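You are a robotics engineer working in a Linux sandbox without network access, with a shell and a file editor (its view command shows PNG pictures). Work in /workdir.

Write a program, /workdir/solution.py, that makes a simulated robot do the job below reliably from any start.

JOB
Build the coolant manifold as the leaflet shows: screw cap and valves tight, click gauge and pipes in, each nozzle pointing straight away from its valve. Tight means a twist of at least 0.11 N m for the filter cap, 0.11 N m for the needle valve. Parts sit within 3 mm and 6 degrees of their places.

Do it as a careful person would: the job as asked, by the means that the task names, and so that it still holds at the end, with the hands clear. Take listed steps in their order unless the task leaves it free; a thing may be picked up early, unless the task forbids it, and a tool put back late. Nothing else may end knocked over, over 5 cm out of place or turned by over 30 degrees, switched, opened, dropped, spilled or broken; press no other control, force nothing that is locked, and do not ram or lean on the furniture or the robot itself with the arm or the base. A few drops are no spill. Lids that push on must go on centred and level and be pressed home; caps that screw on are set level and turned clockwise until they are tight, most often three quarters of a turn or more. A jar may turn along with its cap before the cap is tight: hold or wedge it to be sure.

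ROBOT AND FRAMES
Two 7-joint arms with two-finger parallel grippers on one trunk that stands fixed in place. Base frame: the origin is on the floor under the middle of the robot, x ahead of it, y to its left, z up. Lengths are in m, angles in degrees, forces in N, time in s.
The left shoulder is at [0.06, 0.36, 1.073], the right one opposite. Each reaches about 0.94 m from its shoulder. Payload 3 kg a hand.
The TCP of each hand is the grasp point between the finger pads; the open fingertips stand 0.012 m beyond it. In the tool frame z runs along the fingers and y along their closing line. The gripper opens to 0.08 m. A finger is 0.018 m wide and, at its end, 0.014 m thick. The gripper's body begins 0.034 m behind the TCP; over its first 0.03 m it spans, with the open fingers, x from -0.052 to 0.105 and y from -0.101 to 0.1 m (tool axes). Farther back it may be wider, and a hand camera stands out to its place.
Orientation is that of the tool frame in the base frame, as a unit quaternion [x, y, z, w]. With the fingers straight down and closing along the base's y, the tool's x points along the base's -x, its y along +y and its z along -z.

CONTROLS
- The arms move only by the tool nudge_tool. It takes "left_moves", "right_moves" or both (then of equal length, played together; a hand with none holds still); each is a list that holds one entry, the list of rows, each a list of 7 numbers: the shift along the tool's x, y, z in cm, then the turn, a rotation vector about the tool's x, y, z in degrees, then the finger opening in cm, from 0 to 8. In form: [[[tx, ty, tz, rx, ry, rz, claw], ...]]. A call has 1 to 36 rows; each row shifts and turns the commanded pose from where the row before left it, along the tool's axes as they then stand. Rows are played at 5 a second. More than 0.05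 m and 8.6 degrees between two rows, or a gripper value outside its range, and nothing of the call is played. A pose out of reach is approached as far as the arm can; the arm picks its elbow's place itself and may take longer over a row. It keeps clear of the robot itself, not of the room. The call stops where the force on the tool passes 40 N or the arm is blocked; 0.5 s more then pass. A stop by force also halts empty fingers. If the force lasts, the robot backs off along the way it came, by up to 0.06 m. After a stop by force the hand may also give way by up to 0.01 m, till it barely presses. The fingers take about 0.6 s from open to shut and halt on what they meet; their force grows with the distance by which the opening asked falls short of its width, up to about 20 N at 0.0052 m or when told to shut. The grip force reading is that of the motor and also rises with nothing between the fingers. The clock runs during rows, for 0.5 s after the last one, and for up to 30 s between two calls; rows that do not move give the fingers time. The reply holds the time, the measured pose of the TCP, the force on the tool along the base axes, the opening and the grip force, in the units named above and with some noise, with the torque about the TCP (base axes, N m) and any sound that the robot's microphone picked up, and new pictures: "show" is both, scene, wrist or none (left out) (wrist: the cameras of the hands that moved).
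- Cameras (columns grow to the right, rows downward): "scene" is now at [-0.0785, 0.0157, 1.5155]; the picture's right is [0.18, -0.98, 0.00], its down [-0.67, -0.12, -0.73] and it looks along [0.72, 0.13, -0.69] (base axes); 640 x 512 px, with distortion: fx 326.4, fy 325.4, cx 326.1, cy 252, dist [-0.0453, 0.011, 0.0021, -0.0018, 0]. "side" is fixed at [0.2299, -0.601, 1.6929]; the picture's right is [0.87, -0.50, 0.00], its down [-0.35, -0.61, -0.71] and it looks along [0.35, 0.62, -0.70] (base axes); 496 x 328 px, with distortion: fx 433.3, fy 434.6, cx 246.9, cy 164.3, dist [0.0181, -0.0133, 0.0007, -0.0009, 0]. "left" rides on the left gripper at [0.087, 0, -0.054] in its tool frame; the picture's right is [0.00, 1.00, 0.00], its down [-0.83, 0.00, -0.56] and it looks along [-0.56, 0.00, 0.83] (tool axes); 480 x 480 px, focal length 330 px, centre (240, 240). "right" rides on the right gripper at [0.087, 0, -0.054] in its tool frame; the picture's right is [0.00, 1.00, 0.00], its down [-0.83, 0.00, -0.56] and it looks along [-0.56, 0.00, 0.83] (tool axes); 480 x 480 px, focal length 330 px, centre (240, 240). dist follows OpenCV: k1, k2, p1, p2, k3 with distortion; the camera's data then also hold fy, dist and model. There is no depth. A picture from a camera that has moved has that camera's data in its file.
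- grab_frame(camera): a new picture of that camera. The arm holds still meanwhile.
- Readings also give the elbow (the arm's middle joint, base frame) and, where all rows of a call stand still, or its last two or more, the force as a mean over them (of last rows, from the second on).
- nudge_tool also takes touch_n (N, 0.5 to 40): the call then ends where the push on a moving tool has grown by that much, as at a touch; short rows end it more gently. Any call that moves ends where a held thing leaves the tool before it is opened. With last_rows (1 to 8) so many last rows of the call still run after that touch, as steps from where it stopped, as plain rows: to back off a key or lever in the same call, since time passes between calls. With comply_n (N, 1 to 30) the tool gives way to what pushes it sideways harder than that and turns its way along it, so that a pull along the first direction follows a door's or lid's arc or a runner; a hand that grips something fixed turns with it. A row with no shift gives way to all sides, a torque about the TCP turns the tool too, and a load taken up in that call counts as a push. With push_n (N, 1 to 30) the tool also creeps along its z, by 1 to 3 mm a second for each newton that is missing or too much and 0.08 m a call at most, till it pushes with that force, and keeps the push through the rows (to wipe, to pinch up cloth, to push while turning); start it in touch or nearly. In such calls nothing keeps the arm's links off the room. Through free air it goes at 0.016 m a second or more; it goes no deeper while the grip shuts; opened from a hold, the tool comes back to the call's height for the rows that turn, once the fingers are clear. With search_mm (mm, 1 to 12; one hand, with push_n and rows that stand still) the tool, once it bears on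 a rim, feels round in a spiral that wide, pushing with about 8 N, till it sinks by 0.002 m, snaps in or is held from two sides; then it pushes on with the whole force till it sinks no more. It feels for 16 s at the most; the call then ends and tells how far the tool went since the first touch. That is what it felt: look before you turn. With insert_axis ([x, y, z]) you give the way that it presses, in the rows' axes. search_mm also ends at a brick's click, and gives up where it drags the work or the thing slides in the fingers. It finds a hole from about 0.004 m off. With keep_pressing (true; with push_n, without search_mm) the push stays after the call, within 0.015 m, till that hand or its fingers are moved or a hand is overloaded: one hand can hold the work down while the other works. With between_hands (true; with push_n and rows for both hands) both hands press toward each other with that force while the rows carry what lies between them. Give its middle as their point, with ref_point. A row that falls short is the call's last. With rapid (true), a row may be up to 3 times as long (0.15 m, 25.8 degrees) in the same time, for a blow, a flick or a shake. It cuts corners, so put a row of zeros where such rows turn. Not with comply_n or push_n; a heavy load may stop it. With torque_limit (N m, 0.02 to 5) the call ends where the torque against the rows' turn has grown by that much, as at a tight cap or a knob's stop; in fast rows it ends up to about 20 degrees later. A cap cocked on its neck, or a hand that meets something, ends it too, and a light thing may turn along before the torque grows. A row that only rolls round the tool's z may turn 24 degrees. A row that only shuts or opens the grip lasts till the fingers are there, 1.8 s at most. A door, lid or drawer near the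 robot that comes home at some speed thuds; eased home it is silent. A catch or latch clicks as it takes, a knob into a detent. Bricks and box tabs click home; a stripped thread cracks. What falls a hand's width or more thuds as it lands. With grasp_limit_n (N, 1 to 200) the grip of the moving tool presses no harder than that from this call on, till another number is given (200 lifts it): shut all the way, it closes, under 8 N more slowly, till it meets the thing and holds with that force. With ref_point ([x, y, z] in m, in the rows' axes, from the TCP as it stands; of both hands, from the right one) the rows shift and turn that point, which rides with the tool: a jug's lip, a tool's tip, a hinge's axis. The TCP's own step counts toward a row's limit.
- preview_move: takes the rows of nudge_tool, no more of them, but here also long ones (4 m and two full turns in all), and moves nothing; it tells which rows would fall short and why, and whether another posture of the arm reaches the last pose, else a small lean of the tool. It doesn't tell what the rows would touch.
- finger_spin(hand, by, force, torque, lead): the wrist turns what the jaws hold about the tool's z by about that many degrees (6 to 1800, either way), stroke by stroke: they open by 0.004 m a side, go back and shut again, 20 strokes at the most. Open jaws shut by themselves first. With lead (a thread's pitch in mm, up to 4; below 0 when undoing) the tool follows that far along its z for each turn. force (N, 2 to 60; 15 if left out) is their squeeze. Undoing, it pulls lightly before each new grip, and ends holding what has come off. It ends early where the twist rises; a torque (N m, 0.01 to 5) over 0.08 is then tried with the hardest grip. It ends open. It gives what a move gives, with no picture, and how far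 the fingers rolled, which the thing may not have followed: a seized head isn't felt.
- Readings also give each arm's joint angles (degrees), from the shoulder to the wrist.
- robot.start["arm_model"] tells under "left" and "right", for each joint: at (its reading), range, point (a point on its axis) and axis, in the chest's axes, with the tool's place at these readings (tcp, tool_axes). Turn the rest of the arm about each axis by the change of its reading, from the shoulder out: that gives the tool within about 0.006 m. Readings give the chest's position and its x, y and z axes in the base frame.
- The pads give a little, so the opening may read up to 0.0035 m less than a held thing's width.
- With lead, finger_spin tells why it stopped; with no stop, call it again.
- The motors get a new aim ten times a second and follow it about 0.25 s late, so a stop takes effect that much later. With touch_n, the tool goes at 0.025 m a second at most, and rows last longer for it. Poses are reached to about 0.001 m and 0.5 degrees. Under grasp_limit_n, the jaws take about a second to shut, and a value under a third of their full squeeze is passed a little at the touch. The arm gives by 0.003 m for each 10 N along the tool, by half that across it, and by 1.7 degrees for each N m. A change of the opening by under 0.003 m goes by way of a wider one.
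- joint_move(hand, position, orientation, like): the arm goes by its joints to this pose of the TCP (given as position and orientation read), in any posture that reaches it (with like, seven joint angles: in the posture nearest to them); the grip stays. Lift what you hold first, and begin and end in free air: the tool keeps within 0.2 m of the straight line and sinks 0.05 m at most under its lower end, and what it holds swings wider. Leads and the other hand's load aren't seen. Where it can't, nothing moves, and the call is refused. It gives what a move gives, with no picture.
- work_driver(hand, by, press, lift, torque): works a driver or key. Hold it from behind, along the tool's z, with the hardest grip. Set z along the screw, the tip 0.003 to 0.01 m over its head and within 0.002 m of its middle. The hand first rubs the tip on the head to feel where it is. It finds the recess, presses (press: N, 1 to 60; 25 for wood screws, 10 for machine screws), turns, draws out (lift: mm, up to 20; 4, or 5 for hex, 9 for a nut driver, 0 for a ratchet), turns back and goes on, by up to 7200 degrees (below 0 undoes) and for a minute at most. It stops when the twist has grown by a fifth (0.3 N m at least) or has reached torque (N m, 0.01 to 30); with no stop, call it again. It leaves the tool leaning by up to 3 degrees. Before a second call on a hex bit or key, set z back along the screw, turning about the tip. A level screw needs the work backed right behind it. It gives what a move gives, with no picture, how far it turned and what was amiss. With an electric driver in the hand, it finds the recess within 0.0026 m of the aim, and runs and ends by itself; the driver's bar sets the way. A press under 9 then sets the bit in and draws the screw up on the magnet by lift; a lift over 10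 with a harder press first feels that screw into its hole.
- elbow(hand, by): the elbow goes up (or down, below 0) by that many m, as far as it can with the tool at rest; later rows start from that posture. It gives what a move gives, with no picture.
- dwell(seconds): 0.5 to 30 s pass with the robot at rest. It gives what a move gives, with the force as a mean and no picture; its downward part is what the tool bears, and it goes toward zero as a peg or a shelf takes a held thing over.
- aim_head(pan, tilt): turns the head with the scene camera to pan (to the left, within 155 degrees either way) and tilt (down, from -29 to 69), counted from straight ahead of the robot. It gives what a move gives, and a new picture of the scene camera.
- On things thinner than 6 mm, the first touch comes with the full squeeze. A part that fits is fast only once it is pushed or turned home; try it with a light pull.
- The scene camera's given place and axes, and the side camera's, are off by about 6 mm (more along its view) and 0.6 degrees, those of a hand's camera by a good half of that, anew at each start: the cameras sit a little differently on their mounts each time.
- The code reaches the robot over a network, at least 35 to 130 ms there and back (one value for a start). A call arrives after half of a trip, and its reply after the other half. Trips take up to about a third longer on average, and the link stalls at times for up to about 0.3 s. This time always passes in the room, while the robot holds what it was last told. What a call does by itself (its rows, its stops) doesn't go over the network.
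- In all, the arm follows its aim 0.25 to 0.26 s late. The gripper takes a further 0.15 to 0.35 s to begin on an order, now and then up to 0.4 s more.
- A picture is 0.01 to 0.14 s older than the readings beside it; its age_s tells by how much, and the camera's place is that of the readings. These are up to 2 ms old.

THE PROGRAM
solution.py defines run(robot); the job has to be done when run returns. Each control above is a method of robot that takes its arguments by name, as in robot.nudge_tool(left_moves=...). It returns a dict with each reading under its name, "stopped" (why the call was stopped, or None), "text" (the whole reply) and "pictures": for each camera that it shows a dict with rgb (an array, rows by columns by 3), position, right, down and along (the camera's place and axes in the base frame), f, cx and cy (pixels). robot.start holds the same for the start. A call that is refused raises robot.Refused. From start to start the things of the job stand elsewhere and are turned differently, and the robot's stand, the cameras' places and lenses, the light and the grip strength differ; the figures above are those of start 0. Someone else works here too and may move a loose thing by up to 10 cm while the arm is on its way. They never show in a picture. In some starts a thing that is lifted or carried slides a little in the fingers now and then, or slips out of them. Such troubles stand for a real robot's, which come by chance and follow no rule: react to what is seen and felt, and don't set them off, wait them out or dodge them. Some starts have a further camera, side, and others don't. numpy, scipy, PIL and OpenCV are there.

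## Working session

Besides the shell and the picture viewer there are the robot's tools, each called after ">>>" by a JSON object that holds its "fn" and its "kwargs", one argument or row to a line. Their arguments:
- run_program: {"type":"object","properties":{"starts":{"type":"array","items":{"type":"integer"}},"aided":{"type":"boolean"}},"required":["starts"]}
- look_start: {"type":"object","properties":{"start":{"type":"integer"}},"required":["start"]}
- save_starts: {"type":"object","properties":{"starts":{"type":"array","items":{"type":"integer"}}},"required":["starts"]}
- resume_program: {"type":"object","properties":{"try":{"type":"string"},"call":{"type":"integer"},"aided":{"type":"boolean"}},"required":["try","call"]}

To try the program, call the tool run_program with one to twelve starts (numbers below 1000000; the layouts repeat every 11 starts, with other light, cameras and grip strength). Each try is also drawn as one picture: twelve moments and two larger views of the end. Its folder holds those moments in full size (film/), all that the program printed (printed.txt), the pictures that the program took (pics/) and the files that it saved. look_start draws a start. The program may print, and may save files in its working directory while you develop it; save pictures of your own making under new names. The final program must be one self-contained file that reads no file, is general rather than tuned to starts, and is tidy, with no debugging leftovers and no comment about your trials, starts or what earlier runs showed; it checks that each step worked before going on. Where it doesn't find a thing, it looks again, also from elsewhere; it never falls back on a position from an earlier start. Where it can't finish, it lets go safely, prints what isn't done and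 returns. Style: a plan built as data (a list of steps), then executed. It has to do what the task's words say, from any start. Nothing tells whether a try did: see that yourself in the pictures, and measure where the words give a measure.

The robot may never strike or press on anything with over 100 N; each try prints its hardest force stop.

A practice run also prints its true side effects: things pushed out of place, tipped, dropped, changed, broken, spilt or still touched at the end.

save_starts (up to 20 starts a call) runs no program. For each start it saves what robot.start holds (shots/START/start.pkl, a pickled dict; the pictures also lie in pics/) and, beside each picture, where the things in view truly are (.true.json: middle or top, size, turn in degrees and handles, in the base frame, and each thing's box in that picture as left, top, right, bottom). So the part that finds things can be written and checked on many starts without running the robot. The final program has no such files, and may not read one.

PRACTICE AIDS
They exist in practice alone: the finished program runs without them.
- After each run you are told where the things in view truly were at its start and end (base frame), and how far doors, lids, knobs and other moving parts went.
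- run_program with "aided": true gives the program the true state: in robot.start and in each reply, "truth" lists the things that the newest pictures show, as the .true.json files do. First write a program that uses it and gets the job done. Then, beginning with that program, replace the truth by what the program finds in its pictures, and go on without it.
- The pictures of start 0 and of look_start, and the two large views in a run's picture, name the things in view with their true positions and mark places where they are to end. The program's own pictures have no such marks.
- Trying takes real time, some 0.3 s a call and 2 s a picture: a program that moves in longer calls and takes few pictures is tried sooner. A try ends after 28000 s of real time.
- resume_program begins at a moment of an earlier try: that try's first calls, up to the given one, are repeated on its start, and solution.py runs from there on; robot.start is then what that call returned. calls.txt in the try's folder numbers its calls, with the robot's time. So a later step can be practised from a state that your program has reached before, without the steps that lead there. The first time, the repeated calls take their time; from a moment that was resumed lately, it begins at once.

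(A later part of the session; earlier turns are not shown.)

```bash
cd /workdir; diff -U1 -r /tmp/src_pre_tidy src | grep -v '^@@' | head -400
```

```text
diff -U1 -r /tmp/src_pre_tidy/10_arm.py src/10_arm.py
--- /tmp/src_pre_tidy/10_arm.py	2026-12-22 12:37:34.960377534 +0000
+++ src/10_arm.py	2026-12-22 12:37:34.982292018 +0000
             stretch = np.linalg.norm(points[:, 4] - self.shoulder, axis=1)
-            cost = (ramp(room, 30, 0) ** 2).sum(1) + ramp(stretch, 0.66, 0.71) ** 2 + 3 * ramp(stretch, 0.695, 0.711) ** 2
+            cost = (ramp(room, 30, 0) ** 2).sum(1)
+            cost += ramp(stretch, 0.66, 0.71) ** 2 + 3 * ramp(stretch, 0.695, 0.711) ** 2
             cost += (joints[:, 2] / 90) ** 2 + (joints[:, 4] / 90) ** 2 + 1.5 * ramp(joints[:, 1], 14, 2) ** 2
 
+    def passes(self, way):
+        return np.isfinite(self.strain(way, 2.0)).all()
+
 
                                             like=self.model.solve(goal[None])[0][0].tolist()))
-        except self.robot.Refused as why:
-            log("REFUSED", why)
+        except self.robot.Refused:
+            log("REFUSED")
             self.move(goal)
diff -U1 -r /tmp/src_pre_tidy/15_shapes.py src/15_shapes.py
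--- /tmp/src_pre_tidy/15_shapes.py	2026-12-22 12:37:34.960397353 +0000
+++ src/15_shapes.py	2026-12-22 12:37:34.980979457 +0000
 SHORT, MIDDLE, TALL = (Part(name + " nozzle pipe", pipe_shape(height), {93: 1, -93: 1}, (4, 0, height - 13), 7.2,
-                            [((0, 0, z), 2, 7.2) for z in [*range(height - 29, 40, -14), 8]]
-                            + [((0, 0, 25.5), 2, 12.4), ((26, 0, height - 5.6), 0, 7.2), ((43, 0, height - 5.6), 0, 10.2)])
+                            [((0, 0, z), 2, 7.2) for z in [*range(height - 29, 40, -14), 8]] + [((0, 0, 25.5), 2, 12.4)]
+                            + [((26, 0, height - 5.6), 0, 7.2), ((43, 0, height - 5.6), 0, 10.2)])
                        for name, height in (("short", 76), ("middle", 100), ("tall", 126)))
 
-BLOCK_BALANCE = -2.0
+DIAL_GREEN, DIAL_RED = 64.0, -25.0  # the middles of the arcs on the gauge's scale
+BLOCK_BALANCE = -2.0  # where the block balances, in mm along it
 BLOCK = Plate("manifold block", (230, 64, 30), Shape([rod((-90, 0, 30), (-90, 0, 37.5), 29, "brass")]),
 PIPE_HOLDER = Plate("pipe holder", (170, 70, 27))
+HOLDER_HOLES = (-55, 0, 55)
 VALVE_HOLDER = Plate("valve holder", (200, 60, 20))
 
-
-DIAL_GREEN, DIAL_RED = 64.0, -25.0
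-
 
diff -U1 -r /tmp/src_pre_tidy/20_view.py src/20_view.py
--- /tmp/src_pre_tidy/20_view.py	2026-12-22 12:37:34.960549328 +0000
+++ src/20_view.py	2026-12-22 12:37:34.980862878 +0000
         rows, columns = np.mgrid[:self.grey.shape[0]:2, :self.grey.shape[1]:2]
-        self.hidden = np.float32([shape.cast(self.camera[:3, 3], rays) >= 0 for rays in self.rays(np.dstack([columns, rows]))])
+        rays = self.rays(np.dstack([columns, rows]))
+        self.hidden = np.float32([shape.cast(self.camera[:3, 3], row) >= 0 for row in rays])
 
     shade = 3 * ndimage.gaussian_filter1d(light / light.mean(1, keepdims=True), 1.0, order=1, mode="nearest")
-    hue = 2 * ndimage.gaussian_filter1d(np.sum(sample(view.tints, line) * tint[:, None], 2), 1.0, order=1, mode="nearest")
+    colour = np.sum(sample(view.tints, line) * tint[:, None], 2)
+    hue = 2 * ndimage.gaussian_filter1d(colour, 1.0, order=1, mode="nearest")
     rise = np.where(tint.any(1)[:, None], hue, np.where(owner[:, None] < 0, shade, abs(shade)))
             weight = clear / (1 + ((miss + jacobian @ step) / slack) ** 2) ** 2 * min(4.0, 200 / clear.sum())
-            step = -np.linalg.solve(jacobian.T * weight @ jacobian + np.eye(len(free)), jacobian.T * weight @ miss + guess)
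+            weighted = jacobian.T * weight
+            step = -np.linalg.solve(weighted @ jacobian + np.eye(len(free)), weighted @ miss + guess)
         guess = guess + step
-    slack = np.concatenate([np.full(len(match[3]), max(1.2, 0.7 * MM * view.focal[0] / np.linalg.norm(view.camera[:3, 3] - centre)))
-                            for view, match in zip(views, matches)])
+    slacks = [max(1.2, 0.7 * MM * view.focal[0] / np.linalg.norm(view.camera[:3, 3] - centre)) for view in views]
+    slack = np.repeat(slacks, [len(match[3]) for match in matches])
     return moved(guess), float(np.sum(clear * np.exp(-(misses(guess) / slack) ** 2)) / (len(clear) + 4))
 def fit_slide(shape, start, view, expected):
-    """Likewise for a held part that may have slid down between the pads, or, if that shows less than expected, tipped."""
+    """Likewise for a held part that may have slid down between the pads or, if that fits badly, tipped."""
     axes, centre = pad_axes(view.tool), view.tool[:3, 3]
     def best(slides, tips, freedom, reaches):
-        starts = [shifted(pivoted(start, centre, turn(axes[:, 1], tip)), -slide * MM * UP) for slide in slides for tip in tips]
-        fits = [fit_shape(shape, frame, [view], freedom, reaches, axes, carry(inverse(frame), centre)) for frame in starts]
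+        fits = []
+        for slide, tip in itertools.product(slides, tips):
+            guess = shifted(pivoted(start, centre, turn(axes[:, 1], tip)), -slide * MM * UP)
+            fits.append(fit_shape(shape, guess, [view], freedom, reaches, axes, carry(inverse(guess), centre)))
         return max(fits, key=lambda fit: fit[1] - 6 * np.linalg.norm((fit[0] - start)[:3, 3]))
     inner = np.linspace(shape.ends[:, 0], shape.ends[:, 1], 30, axis=1)
-    rod_index, spot = np.unravel_index(np.linalg.norm(carry(frame, inner) - view.tool[:3, 3], axis=-1).argmin(), inner.shape[:2])
+    distances = np.linalg.norm(carry(frame, inner) - view.tool[:3, 3], axis=-1)
+    rod_index, spot = np.unravel_index(distances.argmin(), distances.shape)
     pivot, closing = inner[rod_index, spot], view.tool[:3, 1]
             out = np.max(abs(spots @ (self.frame[:3, :3].T @ turn(UP, yaw))[:2, :2]) - halves, -1)
-        inside, outside = (ramp(band / 2 - abs(out + side * band / 2), -self.cell / 2, self.cell / 2) for side in (1, -1))
+        inside, outside = (ramp(band - abs(2 * out + side * band), -self.cell, self.cell) for side in (1, -1))
         return cv2.filter2D(np.float32(image), -1, inside / inside.sum() - outside / outside.sum(),
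     hull = cv2.convexHull(np.float32(patch.places[sheets == at_back.argmax() + 1][:, :2]))[:, 0]
-    outline = np.vstack([np.linspace(a, b, 2 + int(np.linalg.norm(b - a) / 0.01)) for a, b in zip(hull, np.roll(hull, 1, 0))])
+    sides = zip(hull, np.roll(hull, 1, 0))
+    outline = np.vstack([np.linspace(a, b, 2 + int(np.linalg.norm(b - a) / 0.01)) for a, b in sides])
     return found[0], np.c_[outline, np.full(len(outline), TABLE_Z)]
         for flip in (0, 180) if plate is BLOCK else (0,):
+            guess = frame @ pose(axes=turn(UP, flip))
             for view in near_views(views, carry(frame, UP * plate.size[2]), 2):
-                found.append(fit_shape(shape, frame @ pose(axes=turn(UP, flip)), [view], [20, 20, 0, 0, 0, 8], (8, 5, 3, 2, 1)))
+                found.append(fit_shape(shape, guess, [view], [20, 20, 0, 0, 0, 8], (8, 5, 3, 2, 1)))
     return sorted(found, key=lambda hit: -hit[1])
     """Free places at which the pictures show one of a shape's rods, each with its nearest views."""
-    radius = shape.radius[key]
-    scores = np.array([patch.contrast(blend(views, min(shape.colour[key], WHITE), patch.at(level)), [radius * 1.1, 0], radius)
+    radius, colour = shape.radius[key], min(shape.colour[key], WHITE)
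+    scores = np.array([patch.contrast(blend(views, colour, patch.at(level)), [radius * 1.1, 0], radius)
                        for level in levels])
                 frames = turned[tops[np.argsort(-match[tops])[:2]]]
-            found += [fit_shape(part.shape, frame, near, [8, 8, 0, 0, 0, 15 * lying], (5, 3, 2, 1), pivot=middle) for frame in frames]
+            freedom = [8, 8, 0, 0, 0, 15 * lying]
+            found += [fit_shape(part.shape, frame, near, freedom, (5, 3, 2, 1), pivot=middle) for frame in frames]
     return found
         frame = pose(place)
-        for shift, spin, roll, tries in ((0, 9.0, 0, 4000), (2 * MM, 0.15, 2.0, 1000), (2 * MM, 0.1, 0.2, 600), (1 * MM, 0.05, 0, 600)):
-            spins = Rotation.from_rotvec(chance.normal(0, spin, (tries, 3))).as_matrix() @ turn(UP, np.degrees(chance.normal(0, roll, tries)))
-            frames = frame @ pose(chance.normal(0, shift, (tries, 3)), spins) @ pose(-middle)
-            frame = best_turned(shape, frames[lowest(frames, shape.ends[..., None, :].repeat(2, -2)) > 0], near) @ pose(middle)
-        found.append(fit_shape(shape, frame @ pose(-middle), near, [5, 5, 5, 10, 10, 10], (6, 4, 3, 2, 1, 1), pivot=middle))
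+        for shift, spin, roll, tries in ((0, 9, 0, 4000), (2, 0.15, 2, 1000), (2, 0.1, 0.2, 600), (1, 0.05, 0, 600)):
+            spins = Rotation.from_rotvec(chance.normal(0, spin, (tries, 3))).as_matrix()
+            spins = spins @ turn(UP, np.degrees(chance.normal(0, roll, tries)))
+            frames = frame @ pose(chance.normal(0, shift * MM, (tries, 3)), spins) @ pose(-middle)
+            above_table = lowest(frames, shape.ends[..., None, :].repeat(2, -2)) > 0
+            frame = best_turned(shape, frames[above_table], near) @ pose(middle)
+        frame = frame @ pose(-middle)
+        found.append(fit_shape(shape, frame, near, [5, 5, 5, 10, 10, 10], (6, 4, 3, 2, 1, 1), pivot=middle))
     return found
     if abs(unit(eye)[2]) > 0.8:
-        end = carry(frame, toward(np.arange(0, 360, 10.0))[:, None] * np.arange(2, 16.1, 2)[:, None] * MM + (eye[2] > 0) * CAP.box[1, 2] * UP)
+        disc = toward(np.arange(0, 360, 10.0))[:, None] * np.arange(2, 16.1, 2)[:, None] * MM
+        end = carry(frame, disc + (eye[2] > 0) * CAP.box[1, 2] * UP)
         return -np.sign(eye[2]) * (sample(view.grey, view.project(end)).std() - 0.17) * view.sees(end).all() / 4
 def right_way_round(part, frame, views):
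-    """A part's frame, turned over if need be. The strainer's ends are alike, so the lower or else the farther is its foot."""
+    """A part's frame, turned over if need be.
+
+    The strainer's ends are alike, so the lower or else the farther one counts as its foot.
+    """
     over = frame @ pose(part.box[1, 2] * UP, turn(AHEAD, 180))
     shape = kind.shape.above(sunk)
-    return fit_shape(shape, best_turned(shape, frame @ pose(axes=turn(UP, yaws)), views), views, freedom, (5, 3, 2, 1, 1))
+    guess = best_turned(shape, frame @ pose(axes=turn(UP, yaws)), views)
+    return fit_shape(shape, guess, views, freedom, (5, 3, 2, 1, 1))
 
                                     np.arange(0, 360, 4.0), [4, 4, 0.5, 0.5, 0.5, 8])
-            for kind, x in itertools.product(kinds, (-55, 0, 55))}
-    holes = max(itertools.permutations((-55, 0, 55), len(kinds)), key=lambda xs: sum(fits[pair][1] for pair in zip(kinds, xs)))
+            for kind, x in itertools.product(kinds, HOLDER_HOLES)}
+    holes = max(itertools.permutations(HOLDER_HOLES, len(kinds)),
+                key=lambda xs: sum(fits[pair][1] for pair in zip(kinds, xs)))
     return [fits[pair] for pair in zip(kinds, holes)]
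 def read_dial(frame, views, least=0.82):
-    """The gauge's frame turned to its dial, which the scale's green and red arcs give away unless there is glare on them."""
+    """The gauge's frame turned to its dial, which the green and red arcs give away unless glare hides them."""
     angles = np.arange(0, 360, 1.0)
diff -U1 -r /tmp/src_pre_tidy/25_plan.py src/25_plan.py
--- /tmp/src_pre_tidy/25_plan.py	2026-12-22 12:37:34.960334707 +0000
+++ src/25_plan.py	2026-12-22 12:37:34.981178391 +0000
 ]
-TWIST = 0.14
+TWIST = 0.14  # N m
 
 def stopover(step):
-    """Where a part that is not held right is let go, short of its click, to be taken anew. The last hole has most room."""
+    """Where a part that is not held right is let go, short of its click, to be taken anew.
+
+    For a pipe that is the last hole, which has most room round it.
+    """
     if step.part.bent:
diff -U1 -r /tmp/src_pre_tidy/30_bench.py src/30_bench.py
--- /tmp/src_pre_tidy/30_bench.py	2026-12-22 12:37:34.960621315 +0000
+++ src/30_bench.py	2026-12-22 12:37:34.982145833 +0000
 SLIDE = PART_LIFT + 4 * MM  # how much lower than it was taken a part may come to hang
+HOVER = 45 * MM
 MOST_LEAN = 86.0
         middle = tools[:, :3, 3].mean(0)
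-        points = points[np.linalg.norm(points - middle, axis=1) < 0.33 + np.linalg.norm(tools[:, :3, 3] - middle, axis=1).max()]
+        reach = 0.33 + np.linalg.norm(tools[:, :3, 3] - middle, axis=1).max()
+        points = points[np.linalg.norm(points - middle, axis=1) < reach]
     gap = box_gap(tools, hand_boxes(opening), points)
         parts = [part for part in self.mounted() if part is not without]
-        shape = sum((marks for hole, marks in HOLES.items() if all(p.step.hole != hole for p in self.mounted())), BLOCK.shape)
+        filled = [part.step.hole for part in self.mounted()]
+        shape = sum((marks for hole, marks in HOLES.items() if hole not in filled), BLOCK.shape)
         for part in parts:
     def points(things):
-        return np.vstack([np.zeros((0, 3))] + [carry(thing.frame, thing.kind.points) for thing in things if thing.frame is not None])
+        known = [thing for thing in things if thing.frame is not None]
+        return np.vstack([np.zeros((0, 3))] + [carry(thing.frame, thing.kind.points) for thing in known])
 
     def obstacles(self, *without):
-        return np.vstack([self.leaflet, self.points(thing for thing in [self.block] + self.holders + self.parts if thing not in without)])
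+        things = [self.block] + self.holders + self.parts
+        return np.vstack([self.leaflet, self.points(thing for thing in things if thing not in without)])
 
     def table_margin(self, points):
-        return np.min(np.array(TABLE_SIZE) / 2 - abs(carry(inverse(self.table), points.reshape(-1, 3))[:, :2]), 1).reshape(points.shape[:-1])
+        on_table = carry(inverse(self.table), points.reshape(-1, 3))[:, :2]
+        return np.min(np.array(TABLE_SIZE) / 2 - abs(on_table), 1).reshape(points.shape[:-1])
 
         """The height above the table of the highest flat top within reach of a place."""
-        return max([plate.kind.size[2] for plate in [self.block] + self.holders
-                    if np.all(abs(carry(inverse(plate.frame), place)[:2]) < plate.kind.size[:2] / 2 + reach)], default=0.0)
+        plates = [plate for plate in [self.block] + self.holders
+                  if np.all(abs(carry(inverse(plate.frame), place)[:2]) < plate.kind.size[:2] / 2 + reach)]
+        return max((plate.kind.size[2] for plate in plates), default=0.0)
 
     def vacancy(self, without):
-        """A test of whether a place is over the table, not behind the leaflet's foot, and not taken by a known thing."""
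-        taken = np.vstack([self.obstacles(self.block, *self.holders, *without), carry(self.block.frame, BLOCK.fittings)])
+        """A test of whether a place is over the table, not behind the leaflet, and not taken by a known thing."""
+        fittings = carry(self.block.frame, BLOCK.fittings)
+        taken = np.vstack([self.obstacles(self.block, *self.holders, *without), fittings])
< truncated lines 209-218 >
...rts = tools @ held.frame
+            near = tops[box_gap(pose(tops), PLUMB, tools[::3, :3, 3] * [1, 1, 0] + UP) < 0.25]
+            lift = np.max([box_lift(tools, hand, near, PART_MARGIN), PART_MARGIN - lowest(tools, hand),
+                           box_lift(parts, box, near, PART_MARGIN) + SLIDE - PART_MARGIN,
+                           PART_LIFT - lowest(parts, box)], 0)
             return shifted(tools, lift[:, None] * UP)
         for _, way in sorted(ways, key=lambda entry: entry[0])[:12]:
-            if np.isfinite(arm.model.strain(way, 2.0)).all() and hand_gap(way, held.width, points, arm).min() > 5 * MM:
+            if arm.model.passes(way) and hand_gap(way, held.width, points, arm).min() > 5 * MM:
                 return [*way, goal]
         """The way on which opened fingers leave a thing: straight up, or first back where they might catch under it."""
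-        backs = arm.tool @ pose(-np.array([25, 35, 45, 0] if lean_of(arm.tool) > 56 else [0, 25, 35, 45])[:, None] * MM * UP)
-        ways = [np.concatenate([arm.between(arm.tool, back, 4 * MM), shifted(back, np.linspace(0, rise, 12)[:, None] * UP)])
-                for back in backs]
+        depths = np.array([25, 35, 45, 0] if lean_of(arm.tool) > 56 else [0, 25, 35, 45])
+        backs, rises = arm.tool @ pose(-depths[:, None] * MM * UP), np.linspace(0, rise, 12)[:, None] * UP
+        ways = [np.concatenate([arm.between(arm.tool, back, 4 * MM), shifted(back, rises)]) for back in backs]
         points = self.obstacles()
-        gaps = [hand_gap(way, arm.width, points).min() * np.isfinite(arm.model.strain(way[::6], 2.0)).all() for way in ways]
+        gaps = [hand_gap(way, arm.width, points).min() * arm.model.passes(way[::6]) for way in ways]
         back = backs[np.argmax(np.minimum(gaps, 0.8 * min(5 * MM, hand_gap(arm.tool[None], arm.width, points)[0])))]
         tools = pose(target - aim * distance * span[:, None] - camera[:, :3, 3], hand_axes(yaw, lean, bearing))
-        cost = arm.model.strain(tools) + ((angle_between(aim, -UP) - off_plumb) / 20) ** 2 + (lean / 40) ** 2 + 4 * (span - 1)
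+        cost = arm.model.strain(tools) + ((angle_between(aim, -UP) - off_plumb) / 20) ** 2
+        cost += (lean / 40) ** 2 + 4 * (span - 1)
         cost += 0 if facing is None else (wrap(yaw - facing) / 40) ** 2
         if not part.upright:
-            near = KDTree(points)
-            for (rank, (point, axis, width)), twist in itertools.product(enumerate(kind.holds[:None if spare else 1]), twists):
-                turned = np.array([pivoted(frame, carry(frame, point), turn(UP, angle)) for angle in np.linspace(0, twist, 5)])
+            near, holds = KDTree(points), kind.holds if spare else kind.holds[:1]
+            for (rank, (point, axis, width)), twist in itertools.product(enumerate(holds), twists):
+                spins = turn(UP, np.linspace(0, twist, 5))
+                turned = np.array([pivoted(frame, carry(frame, point), spin) for spin in spins])
                 rubs = (near.query(carry(turned, kind.points))[0] < 3 * MM).sum(1)
                 if not twist or box_gap(turned, spout, points).min() > 5 * MM:
-                    axes = hand_axes(*combinations(heading(turned[-1, :3, 0]) + np.array([0, 180]), np.arange(-50, 51, 5)))
-                    extra = abs(twist) / 40 + (1.5 if kind is SHORT else 0.5) * (axes[:, :, 0] @ turned[-1, :3, 0] > 0)
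+                    nozzle = turned[-1, :3, 0]
+                    axes = hand_axes(*combinations(heading(nozzle) + np.array([0, 180]), np.arange(-50, 51, 5)))
+                    hides_foot = axes[:, :, 0] @ nozzle > 0
+                    extra = abs(twist) / 40 + (1.5 if kind is SHORT else 0.5) * hides_foot
                     yield axes, extra, kind.grip, kind.width, turned[-1], twist
             leans = (0, -10, 10, -20, 20, -30, 30, -40, 40, -48, 48)
-            yield hand_axes(*combinations(heading(frame[:3, 0]) + np.arange(0, 360, 15), leans)), 0.0, kind.grip, kind.width, frame, 0
+            axes = hand_axes(*combinations(heading(frame[:3, 0]) + np.arange(0, 360, 15), leans))
+            yield axes, 0.0, kind.grip, kind.width, frame, 0
 
                 base = tight + extra + (np.minimum(tilt, 90) / 40) ** 2 + (lean_of(tools) / 60) ** 2 + 0.5 * (tilt > 5)
-                fine = (hand_gap(tools, opening, own) > 1.5 * MM) & (abs(carry(inverse(tools), grip)).max(1, initial=0) < 10.5 * MM)
+                fine = hand_gap(tools, opening, own) > 1.5 * MM
+                fine &= abs(carry(inverse(tools), grip)).max(1, initial=0) < 10.5 * MM
                 if loose_pipe:
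                 for arm in self.arms:
-                    for cost, tool in zip(base + self.rate(arm, tools, opening, points, 0.045, min(2.5 * MM, play / 2)), tools):
-                        if np.isfinite(cost):
-                            in_hand = between_pads(inverse(tool) @ taken, kind) if part.upright else inverse(tool) @ taken
-                            found.append(Grasp(cost, arm, tool, in_hand, width, opening, part.upright))
+                    costs = base + self.rate(arm, tools, opening, points, HOVER, min(2.5 * MM, play / 2))
+                    for cost, tool in zip(costs[np.isfinite(costs)], tools[np.isfinite(costs)]):
+                        in_hand = between_pads(inverse(tool) @ taken, kind) if part.upright else inverse(tool) @ taken
+                        found.append(Grasp(cost, arm, tool, in_hand, width, opening, part.upright))
             if found and min(grasp.cost for grasp in found) < (2.5 if part.upright else 5.0) + tight + 3 * any(twists):
             cost = self.put_costs(arm, part, in_hands, width, np.tile(frames, (len(own), 1, 1)))
-            plans += [(grasp.cost + best, grasp) for grasp, best in zip(own, cost.reshape(len(own), -1).min(1)) if np.isfinite(best)]
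+            least = cost.reshape(len(own), -1).min(1)
+            plans += [(grasp.cost + best, grasp) for grasp, best in zip(own, least) if np.isfinite(best)]
         return min(plans, key=lambda plan: plan[0], default=None)
     def bare_places(self, part, step, arms, bringer=None):
-        """A few places on the table with room round them, from which the arms get to the step's hole; the best first."""
+        """A few places with room round them, from which the arms get to the step's hole; the best first."""
         points = self.obstacles(part)
         """The arms that could stand a part up once an arm has laid it out for them."""
-        return [arm for arm in self.arms if list(self.bare_places(part, step, [arm], bringer)) and (not part.kind.bent or np.isfinite(
-            self.put_costs(arm, part, raising_hold(part.kind), part.kind.width, self.seat_frames(step, True)).min()))]
+        arms = [arm for arm in self.arms if list(self.bare_places(part, step, [arm], bringer))]
+        if not part.kind.bent:
+            return arms
+        hold, frames = raising_hold(part.kind), self.seat_frames(step, True)
+        return [arm for arm in arms if np.isfinite(self.put_costs(arm, part, hold, part.kind.width, frames).min())]
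 
     def lying_frame(self, held, step):
-        """Where to lay a held part, as flat as its hold allows and turned so that it can be raised from there; or None."""
+        """Where to lay a held part, as flat as its hold allows and turned so that it can be raised; or None."""
         kind, points = held.thing.kind, self.obstacles(held.thing)
         bottom = np.minimum(body[..., 2].min(1), lowest(tools, hand_boxes(held.width + 12 * MM)) + TABLE_Z - 0.5 * MM)
-        fall = body[..., 2].mean(1) - bottom + 0.03 * abs((tools @ held.frame)[:, 2, 2]) + 0.1 * MM * np.hypot(lean, aside)
+        fall = body[..., 2].mean(1) - bottom + 0.03 * abs((tools @ held.frame)[:, 2, 2])
+        fall += 0.1 * MM * np.hypot(lean, aside)
         flat = shifted(tools @ held.frame, np.c_[-body.mean(1)[:, :2], 2 * MM - bottom])[np.argsort(fall)[:5]]
             frames = shifted(turned, spot)
-            onward = pose(carry(frames, kind.holds[0][0]) * [1, 1, 0] + (TABLE_Z + 0.03) * UP, hand_axes(heading(-frames[:, :3, 2]), 24))
+            grips = carry(frames, kind.holds[0][0]) * [1, 1, 0] + (TABLE_Z + 0.03) * UP
+            onward = pose(grips, hand_axes(heading(-frames[:, :3, 2]), 24))
             cost = self.put_costs(held.arm, held.thing, held.frame, held.width + 5 * MM, frames)
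             cost += np.repeat(np.sort(fall)[:5], 24) / (5 * MM) + 0.5 * rank
-            cost += np.min([self.rate(arm, onward, kind.width + 0.016, points, 0.045).clip(max=9) for arm in arms], 0)
+            cost += np.min([self.rate(arm, onward, kind.width + 0.016, points, HOVER).clip(max=9) for arm in arms], 0)
             plans.append((cost.min(), frames[cost.argmin()]))
             tools = pose(spot - 12 * MM * axes[:, :, 2] - (0.0 if opening else 0.028) * way, axes)
-            level = np.maximum(spot[:, 2] - TABLE_Z - 6 * MM, 1.5 * MM) if part.kind.bent else 1.5 * MM + self.floor(part.middle, 0.0)
+            if part.kind.bent:
+                level = np.maximum(spot[:, 2] - TABLE_Z - 6 * MM, 1.5 * MM)
+            else:
+                level = 1.5 * MM + self.floor(part.middle, 0.0)
             tools = shifted(tools, (level - lowest(tools, hand_boxes(opening)))[:, None] * UP)
             cost[abs(axes[:, 2, 1]) * opening > 5 * MM] = np.inf
-            for share, things in ((0, np.vstack([points, own])), (0.25, points), (0.5, points), (0.75, points), (1, points)):
+            live = np.isfinite(cost)
+            cost[live] += self.rate(arm, tools[live], opening, np.vstack([points, own]), HOVER)
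+            for share in (0.25, 0.5, 0.75, 1):
                 live = np.isfinite(cost)
-                there = shifted(tools[live], share * 0.06 * way)
-                cost[live] += self.rate(arm, there, opening, things, 0.0) / 4 if share else self.rate(arm, there, opening, things, 0.045)
+                cost[live] += self.rate(arm, shifted(tools[live], share * 0.06 * way), opening, points, 0.0) / 4
             plans.append((cost.min() + bother, arm, tools[cost.argmin()], opening, 0.06 * way))
 
+    def pipe_costs(self, frames, step, grasps, tall):
+        """For frames of the block: the cost of bringing a pipe to its hole from the best of the grasps."""
+        others = np.vstack([carry(seat(s, s.home), s.part.points) for s in PLAN[:PLAN.index(step)]] + [BLOCK.points])
+        distinct = {(grasp.arm, *grasp.frame.ravel().round(2)): grasp for grasp in grasps[::-1]}
+        grasps = sorted(distinct.values(), key=lambda grasp: grasp.cost)
+        sure = grasps[0].sure
+        seats = [seat(step, step.home)] if sure else seat(stopover(step), step.rest + 6, np.arange(0, 360, 30.0))
+        tools = np.array([frame @ inverse(grasp.frame) for grasp in grasps for frame in seats])
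+        fits = (hand_gap(tools, step.part.width + 7 * MM, others) > 3 * MM) & (lean_of(tools) < MOST_LEAN)
+        fits &= lowest(shifted(tools, TABLE_Z * UP), HAND) > 0
+        cost = np.full(len(frames), np.inf)
+        for which in np.flatnonzero(fits)[:6 if sure else None]:
+            there, grasp = frames @ tools[which], grasps[which // len(seats)]
+            own = grasp.arm.model.strain(there)
+            fine = np.isfinite(own)
+            own[fine] += grasp.arm.model.strain(shifted(there[fine], 0.05 * UP))
+            own[fine] += np.where(hand_gap(there[fine], 0.02, tall, grasp.arm) > 0.025, 0, np.inf)
+            cost = np.minimum(cost, 0.6 * own + grasp.cost - grasps[0].cost)
+        return cost
+
+    def round_costs(self, holes, grasps, tall):
+        """Likewise for places of a round part's hole."""
+        extras = [min([5.0 if grasps else 0.0] + [grasp.cost - grasps[0].cost for grasp in grasps if grasp.arm is arm])
+                  for arm in self.arms]
+        cost = np.min([reach_cost(arm, holes) + extra for arm, extra in zip(self.arms, extras)], 0)
+        room = box_gap(pose(holes), PLUMB, tall)
+        return cost + np.where(room > 0.115, ramp(room, 0.15, 0.115), np.inf)
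+
     def block_costs(self, frames, steps):
         loose = [part for part in self.parts if not part.step and part.frame is not None]
-        points = self.obstacles(self.block, *self.mounted())
-        tall = points[points[:, 2] > TABLE_Z + 0.07]
-        costs, takers = [], {}
-        for index, step in enumerate(steps):
-            holes = carry(frames, seat(step, 0)[:3, 3])
-            part = [part for part in loose if part.kind is step.part][sum(s.part is step.part for s in steps[:index]):][:1]
-            gone = [other for other in loose if other.kind in [s.part for s in steps[:index]] and other.kind.bent]
-            gone += [self.block, *self.mounted()]
-            grasps = self.grasps(part[0], gone) if part else []
-            if step.part.bent and not (grasps and grasps[0].sure):
-                detours = [4.0 * bool(part and np.isinf(reach_cost(arm, part[0].middle))) for arm in self.arms]
-                grasps = [Grasp(cost, arm, None, raising_hold(step.part), None, None, False) for arm, cost in zip(self.arms, detours)]
-            if step.part.bent:
+        gone, costs = [self.block, *self.mounted()], []
+        points = self.obstacles(*gone)
+        tall = points[points[:, 2] > TABLE_Z + 0.07][::3]
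+        for step in steps:
+            kind = step.part
+            part = next((part for part in loose if part.kind is kind), None)
+            loose = [other for other in loose if other is not part]
+            grasps = self.grasps(part, gone) if part else []
+            if kind.bent:
+                if not (grasps and grasps[0].sure):
+                    far = [bool(part and np.isinf(reach_cost(arm, part.middle))) for arm in self.arms]
+                    grasps = [Grasp(4.0 * detour, arm, None, raising_hold(kind), None, None, False)
+                              for arm, detour in zip(self.arms, far)]
+                live = np.isfinite(sum(costs, np.zeros(len(frames))))
                 cost = np.full(len(frames), np.inf)
-                live = np.flatnonzero(np.isfinite(np.sum(costs, 0))) if costs else np.arange(len(frames))
-                others = np.vstack([carry(seat(s, s.home), s.part.points) for s in PLAN[:PLAN.index(step)]] + [BLOCK.points])
-                grasps = list({(grasp.arm, *grasp.frame.ravel().round(2)): grasp for grasp in grasps[::-1]}.values())
-                grasps.sort(key=lambda grasp: grasp.cost)
-                seats = [seat(step, step.home)] if grasps[0].sure else seat(stopover(step), step.rest + 6, np.arange(0, 360, 30.0))
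-                tools = np.array([frame @ inverse(grasp.frame) for grasp in grasps for frame in seats])
-                fits = (hand_gap(tools, step.part.width + 7 * MM, others) > 3 * MM) & (lean_of(tools) < MOST_LEAN)
-                for which in np.flatnonzero(fits & (lowest(shifted(tools, TABLE_Z * UP), HAND) > 0))[:6 if grasps[0].sure else None]:
```

```bash
cd /workdir; cat src/00_head.py src/10_arm.py
```

```text
"""Builds the coolant manifold of the leaflet with two arms and their hand cameras.

Lengths are in metres and angles in degrees. A pose is a 4 x 4 matrix in the base frame.
"""
import contextlib
import itertools
import math
from collections import namedtuple

import cv2
import numpy as np
from scipy import ndimage
from scipy.optimize import least_squares
from scipy.spatial import KDTree
from scipy.spatial.transform import Rotation

MM = 0.001
AHEAD, LEFT, UP = np.eye(3)
TABLE_Z = 0.74
TABLE_SIZE = (0.70, 1.20)


class Setback(Exception):
    """A step did not work; the robot can look again and try once more."""


@contextlib.contextmanager
def falling_short():
    """For moves at which it does no harm if the arm doesn't quite get there."""
    try:
        yield
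    except Setback as trouble:
        if "out of reach" not in str(trouble):
            raise


# ---------------------------------------------------------------- geometry

def unit(v):
    v = np.asarray(v, float)
    return v / np.maximum(np.linalg.norm(v, axis=-1, keepdims=True), 1e-12)


def wrap(angle):
    return (angle + 180.0) % 360.0 - 180.0


def ramp(value, low, high):
    return np.clip((value - low) / (high - low), 0.0, 1.0)


def heading(v):
    v = np.asarray(v)
    return np.degrees(np.arctan2(v[..., 1], v[..., 0]))


def toward(angle):
    a = np.radians(angle)
    return np.stack([np.cos(a), np.sin(a), np.zeros_like(a)], -1)


def turn(axis, angle):
    """Rotation matrices about an axis, for one angle or many."""
    vector = np.radians(angle)[..., None] * np.asarray(axis, float)
    return Rotation.from_rotvec(vector.reshape(-1, 3)).as_matrix().reshape(vector.shape[:-1] + (3, 3))


def pose(place=(0, 0, 0), axes=np.eye(3)):
    place, axes = np.asarray(place, float), np.asarray(axes, float)
    out = np.zeros(np.broadcast_shapes(place.shape[:-1], axes.shape[:-2]) + (4, 4))
    out[..., :3, :3], out[..., :3, 3], out[..., 3, 3] = axes, place, 1
    return out


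def inverse(frame):
    axes = np.swapaxes(frame[..., :3, :3], -1, -2)
    return pose(-(axes @ frame[..., :3, 3:])[..., 0], axes)


def carry(frame, points):
    """Points given in a frame (or in each of many), as seen from outside."""
    points = np.asarray(points, float)
    if points.ndim == 1:
        return frame[..., :3, :3] @ points + frame[..., :3, 3]
    return points @ np.swapaxes(frame[..., :3, :3], -1, -2) + frame[..., None, :3, 3]


def shifted(frame, shift):
    return pose(frame[..., :3, 3] + shift, frame[..., :3, :3])


def raised(frame, height):
    return shifted(frame, UP * max(0.0, height - frame[2, 3]))


def pivoted(frame, centre, spin):
    return pose(centre - spin @ centre, spin) @ frame


def combinations(*values):
    return [grid.ravel() for grid in np.meshgrid(*(np.asarray(v, float) for v in values), indexing="ij")]


def angle_between(a, b):
    return np.degrees(np.arccos(np.clip(np.sum(unit(a) * unit(b), -1), -1, 1)))


def swing(a, b):
    """The shortest rotation that takes direction a to direction b."""
    return turn(unit(np.cross(a, b)), angle_between(a, b))


def hand_axes(yaw, lean=0.0, lean_to=None):
    """Fingers down with the camera facing yaw, then leaning toward lean_to (or yaw)."""
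    side = toward(np.asarray(yaw if lean_to is None else lean_to, float) - 90.0)
    return turn(side, np.asarray(lean, float)) @ turn(UP, np.asarray(yaw, float)) @ np.diag([-1.0, 1.0, -1.0])


def split_axes(axes):
    """The inverse of hand_axes: the lean as a rotation vector, and the yaw."""
    lean = swing(-UP, axes[:3, 2])
    return Rotation.from_matrix(lean).as_rotvec(), float(heading(-(lean.T @ axes[:3, 0])))


# ---------------------------------------------------------------- the arms

CAMERA_MOUNT = pose([0.087, 0, -0.054], np.array([[0, -0.8264, -0.5631], [1, 0, 0], [0, -0.5631, 0.8264]]))
OPEN = 80 * MM


class Kinematics:
    """Tells which poses an arm reaches with its elbow up, and how easily."""

    def __init__(self, start, side):
        model = start["arm_model"][side]
        chest = pose(start["chest position"], np.array(start["chest axes"]).T)
        self.rest = np.array(model["at"], float)
        self.limits = np.array(model["range"], float)
        self.points = carry(chest, model["point"])
        self.axes = unit(model["axis"]) @ chest[:3, :3].T
        u, _, v = np.linalg.svd(np.array(model["tool_axes"]).T)
        self.tool = chest @ pose(model["tcp"], u @ v)
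        self.shoulder = self.points[0]
        self.roll_sign = np.sign(self.axes[6, 2])

    def bearing(self, place):
        return heading(place - self.shoulder)

    def forward(self, joints):
        frame = pose(np.zeros((len(joints), 3)))
        points, axes = [], []
        for point, axis, change in zip(self.points, self.axes, (joints - self.rest).T):
            points.append(carry(frame, point))
            axes.append(frame[:, :3, :3] @ axis)
            spin = turn(axis, change)
            frame = frame @ pose(point - spin @ point, spin)
        return frame @ self.tool, np.stack(points, 1), np.stack(axes, 1)

    def roll(self, yaw, place):
        """The yaw with the whole turns that the wrist's range asks for."""
        middle = self.bearing(place) + self.roll_sign * self.limits[6].mean()
        return middle + wrap(yaw - middle)

    def solve(self, goals):
        """Joint angles for each goal, and whether they reach it."""
        place = goals[:, :3, 3]
        bearing = self.bearing(place)
        level = swing(goals[:, :3, 2], -UP) @ goals[:, :3, :3]
        joints = np.tile([0.0, 30.0, 0.0, 100.0, 0.0, 50.0, 0.0], (len(goals), 1))
        joints[:, 0] = bearing * np.sign(self.axes[0, 2])
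        joints[:, 6] = self.roll_sign * (self.roll(heading(-level[:, :, 0]), place) - bearing)
        ease = np.array([1.0, 1.0, 0.3, 1.0, 1.0, 1.0, 1.0])
        for _ in range(25):
            joints = np.clip(joints, self.limits[:, 0] + 3, self.limits[:, 1] - 3)
            tool, points, axes = self.forward(joints)
            twist = Rotation.from_matrix(goals[:, :3, :3] @ np.swapaxes(tool[:, :3, :3], 1, 2)).as_rotvec()
            miss = np.concatenate([place - tool[:, :3, 3], 0.3 * twist], 1)
            jac = np.concatenate([np.cross(axes, tool[:, None, :3, 3] - points), 0.3 * axes], 2)
            weighted = jac * ease[:, None]
            step = weighted @ np.linalg.solve(np.swapaxes(jac, 1, 2) @ weighted + 2e-4 * np.eye(6), miss[..., None])
            step = np.degrees(step[..., 0])
            joints = joints + step / np.maximum(1, np.abs(step).max(1, keepdims=True) / 20)
        return joints, np.linalg.norm(miss, axis=1) < 1 * MM, points

    def strain(self, goals, room_needed=6.0):
        """0 for an easy pose, about 1 near a limit or with the elbow over the shoulder, infinite out of reach."""
        goals = np.asarray(goals).reshape(-1, 4, 4)
        strain = np.full(len(goals), np.inf)
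        off_wrist = goals[:, :3, 3] - 0.207 * goals[:, :3, 2] - self.shoulder
        near = np.flatnonzero(np.linalg.norm(off_wrist, axis=1) < 0.81)
        if len(near):
            joints, reached, points = self.solve(goals[near])
            room = np.minimum(joints - self.limits[:, 0], self.limits[:, 1] - joints)
            stretch = np.linalg.norm(points[:, 4] - self.shoulder, axis=1)
            cost = (ramp(room, 30, 0) ** 2).sum(1)
            cost += ramp(stretch, 0.66, 0.71) ** 2 + 3 * ramp(stretch, 0.695, 0.711) ** 2
            cost += (joints[:, 2] / 90) ** 2 + (joints[:, 4] / 90) ** 2 + 1.5 * ramp(joints[:, 1], 14, 2) ** 2
            strain[near] = np.where(reached & (stretch < 0.711) & (room.min(1) > room_needed), cost, np.inf)
        return strain

    def passes(self, way):
        return np.isfinite(self.strain(way, 2.0)).all()


class Arm:
    """Moves one hand and keeps track of its readings."""

    def __init__(self, robot, side):
        self.robot, self.side = robot, side
        self.model = Kinematics(robot.start, side)
        self.mount = CAMERA_MOUNT.copy()
        self.opening = OPEN
        self.heard = ""
        self.missed = []
        self.note(robot.start)

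    def note(self, reply):
        side = self.side
        self.reply = reply
        self.tool = pose(reply[side + "_position"], Rotation.from_quat(reply[side + "_orientation"]).as_matrix())
        self.width, self.joints = reply[side + "_width"], np.array(reply[side + "_joint angles"])
        self.force = np.array(reply.get(side + "_mean force", reply[side + "_force"]))
        self.heard += " " + str(reply.get("heard", ""))
        return reply

    def shape(self):
        """The arm's links, thick enough to cover them in a picture."""
        joints = self.model.forward(self.joints[None])[1][0]
        points = np.array([joints[0] - 0.33 * UP, *joints[[0, 2, 3, 4, 6]], self.tool[:3, 3]]) / MM
        return Shape([rod(start, end, 190, "white") for start, end in zip(points, points[1:])])

    def play(self, rows, **options):
        """Plays rows; returns why they were stopped, or None."""
        for first in range(0, len(rows), 36):
            reply = self.note(self.robot.nudge_tool(**{self.side + "_moves": [rows[first:first + 36]]}, **options))
            if reply["stopped"]:
                return reply["stopped"]
            if self.side + " hand out of reach" in reply["text"]:
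                log("REACH", self.joints.round(), self.model.solve(self.tool[None])[0][0].round(), reply["text"].split("out of reach")[1][:200])
                self.missed.append(self.tool)
                return "out of reach"
        return None

    def still(self, count):
        return [[0.0] * 6 + [float(self.opening * 100)] for _ in range(count)]

    def between(self, start, goal, step, twist=8.0):
        """Poses on the straight way to the goal, rolling the way round that the wrist allows."""
        (lean0, yaw0), (lean1, yaw1) = split_axes(start), split_axes(goal)
        roll = self.model.roll(yaw1, goal[:3, 3]) - self.model.roll(yaw0, start[:3, 3])
        if abs(wrap(roll)) < 12:
            roll = wrap(roll)
        span = math.hypot(np.degrees(np.linalg.norm(lean1 - lean0)), roll)
        count = max(1, math.ceil(np.linalg.norm(goal[:3, 3] - start[:3, 3]) / step), math.ceil(span * 1.15 / twist))
        share = np.arange(1, count + 1)[:, None] / count
        axes = Rotation.from_rotvec(lean0 + share * (lean1 - lean0)).as_matrix() @ hand_axes(yaw0 + share[:, 0] * roll)
        return pose(start[:3, 3] + share * (goal[:3, 3] - start[:3, 3]), axes)

    def rows(self, way, step, twist=8.0):
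        rows, last = [], self.tool
        for goal in way:
            for point in self.between(last, goal, step, twist):
                change = inverse(last) @ point
                spin = np.degrees(Rotation.from_matrix(change[:3, :3]).as_rotvec())
                rows.append([float(v) for v in (*change[:3, 3] * 100, *spin, self.opening * 100)])
                last = point
        return rows

    def move(self, *way, step=0.035, twist=8.0, **options):
        """Goes through the poses in turn and comes to rest."""
        stopped = self.play(self.rows(way, step, twist) + self.still(2), **options)
        if stopped:
            raise Setback("the %s arm stopped: %s" % (self.side, stopped))

    def settle(self, goal, within=0.6 * MM, tries=6):
        """Corrects the pose until it reads right."""
        for _ in range(tries):
            miss = goal[:3, 3] - self.tool[:3, 3]
            twist = np.degrees(Rotation.from_matrix(goal[:3, :3].T @ self.tool[:3, :3]).magnitude())
            if np.linalg.norm(miss * [1, 1, 0.6]) < within and twist < 0.8:
                return
            self.move(goal, step=0.01)

    def aloft(self, goal, distance):
        """An upright pose high above the table, on the way out to a goal."""
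        place = self.model.shoulder + distance * toward(self.model.bearing(goal[:3, 3]))
        return pose(place * [1, 1, 0] + 1.03 * UP, hand_axes(split_axes(goal)[1]))

    def twist(self, goal):
        """How far the elbow has swung out of its usual place, where that takes reach from a goal."""
        return abs(self.joints[2]) if self.model.solve(goal[None])[0][0, 1] > 12 else 0.0

    def raise_elbow(self):
        self.note(self.robot.elbow(hand=self.side, by=0.15))
        log("ELBOW", self.joints.round(), self.reply["stopped"], self.reply["t"])

    def swing_to(self, goal):
        """Goes through free air by the joints, into the usual posture; where that is refused, in a straight line."""
        try:
            self.note(self.robot.joint_move(hand=self.side, position=goal[:3, 3].tolist(),
                                            orientation=Rotation.from_matrix(goal[:3, :3]).as_quat().tolist(),
                                            like=self.model.solve(goal[None])[0][0].tolist()))
        except self.robot.Refused:
            log("REFUSED")
            self.move(goal)
        log("   go swing", self.joints.round(), self.reply["stopped"], self.reply["t"])

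    def doubt(self, tools):
        """A cost for poses like those at which the arm has fallen short."""
        def cost(off):
            distance = np.linalg.norm(off[:, :3, 3] * [1, 1, 0.4], axis=1)
            return 1.5 * (distance < 0.01) + 4.0 * (distance < 0.025) * (np.abs(off[:, :3, :3]).max((1, 2)) < 0.3)
        return sum(cost(tools - miss) for miss in self.missed)

    def grip(self, opening):
        self.opening = min(opening, OPEN)
        self.play(self.still(2))
        return self.width

    def look(self):
        return View(self.robot.grab_frame(camera=self.side)["pictures"][self.side], self)
```

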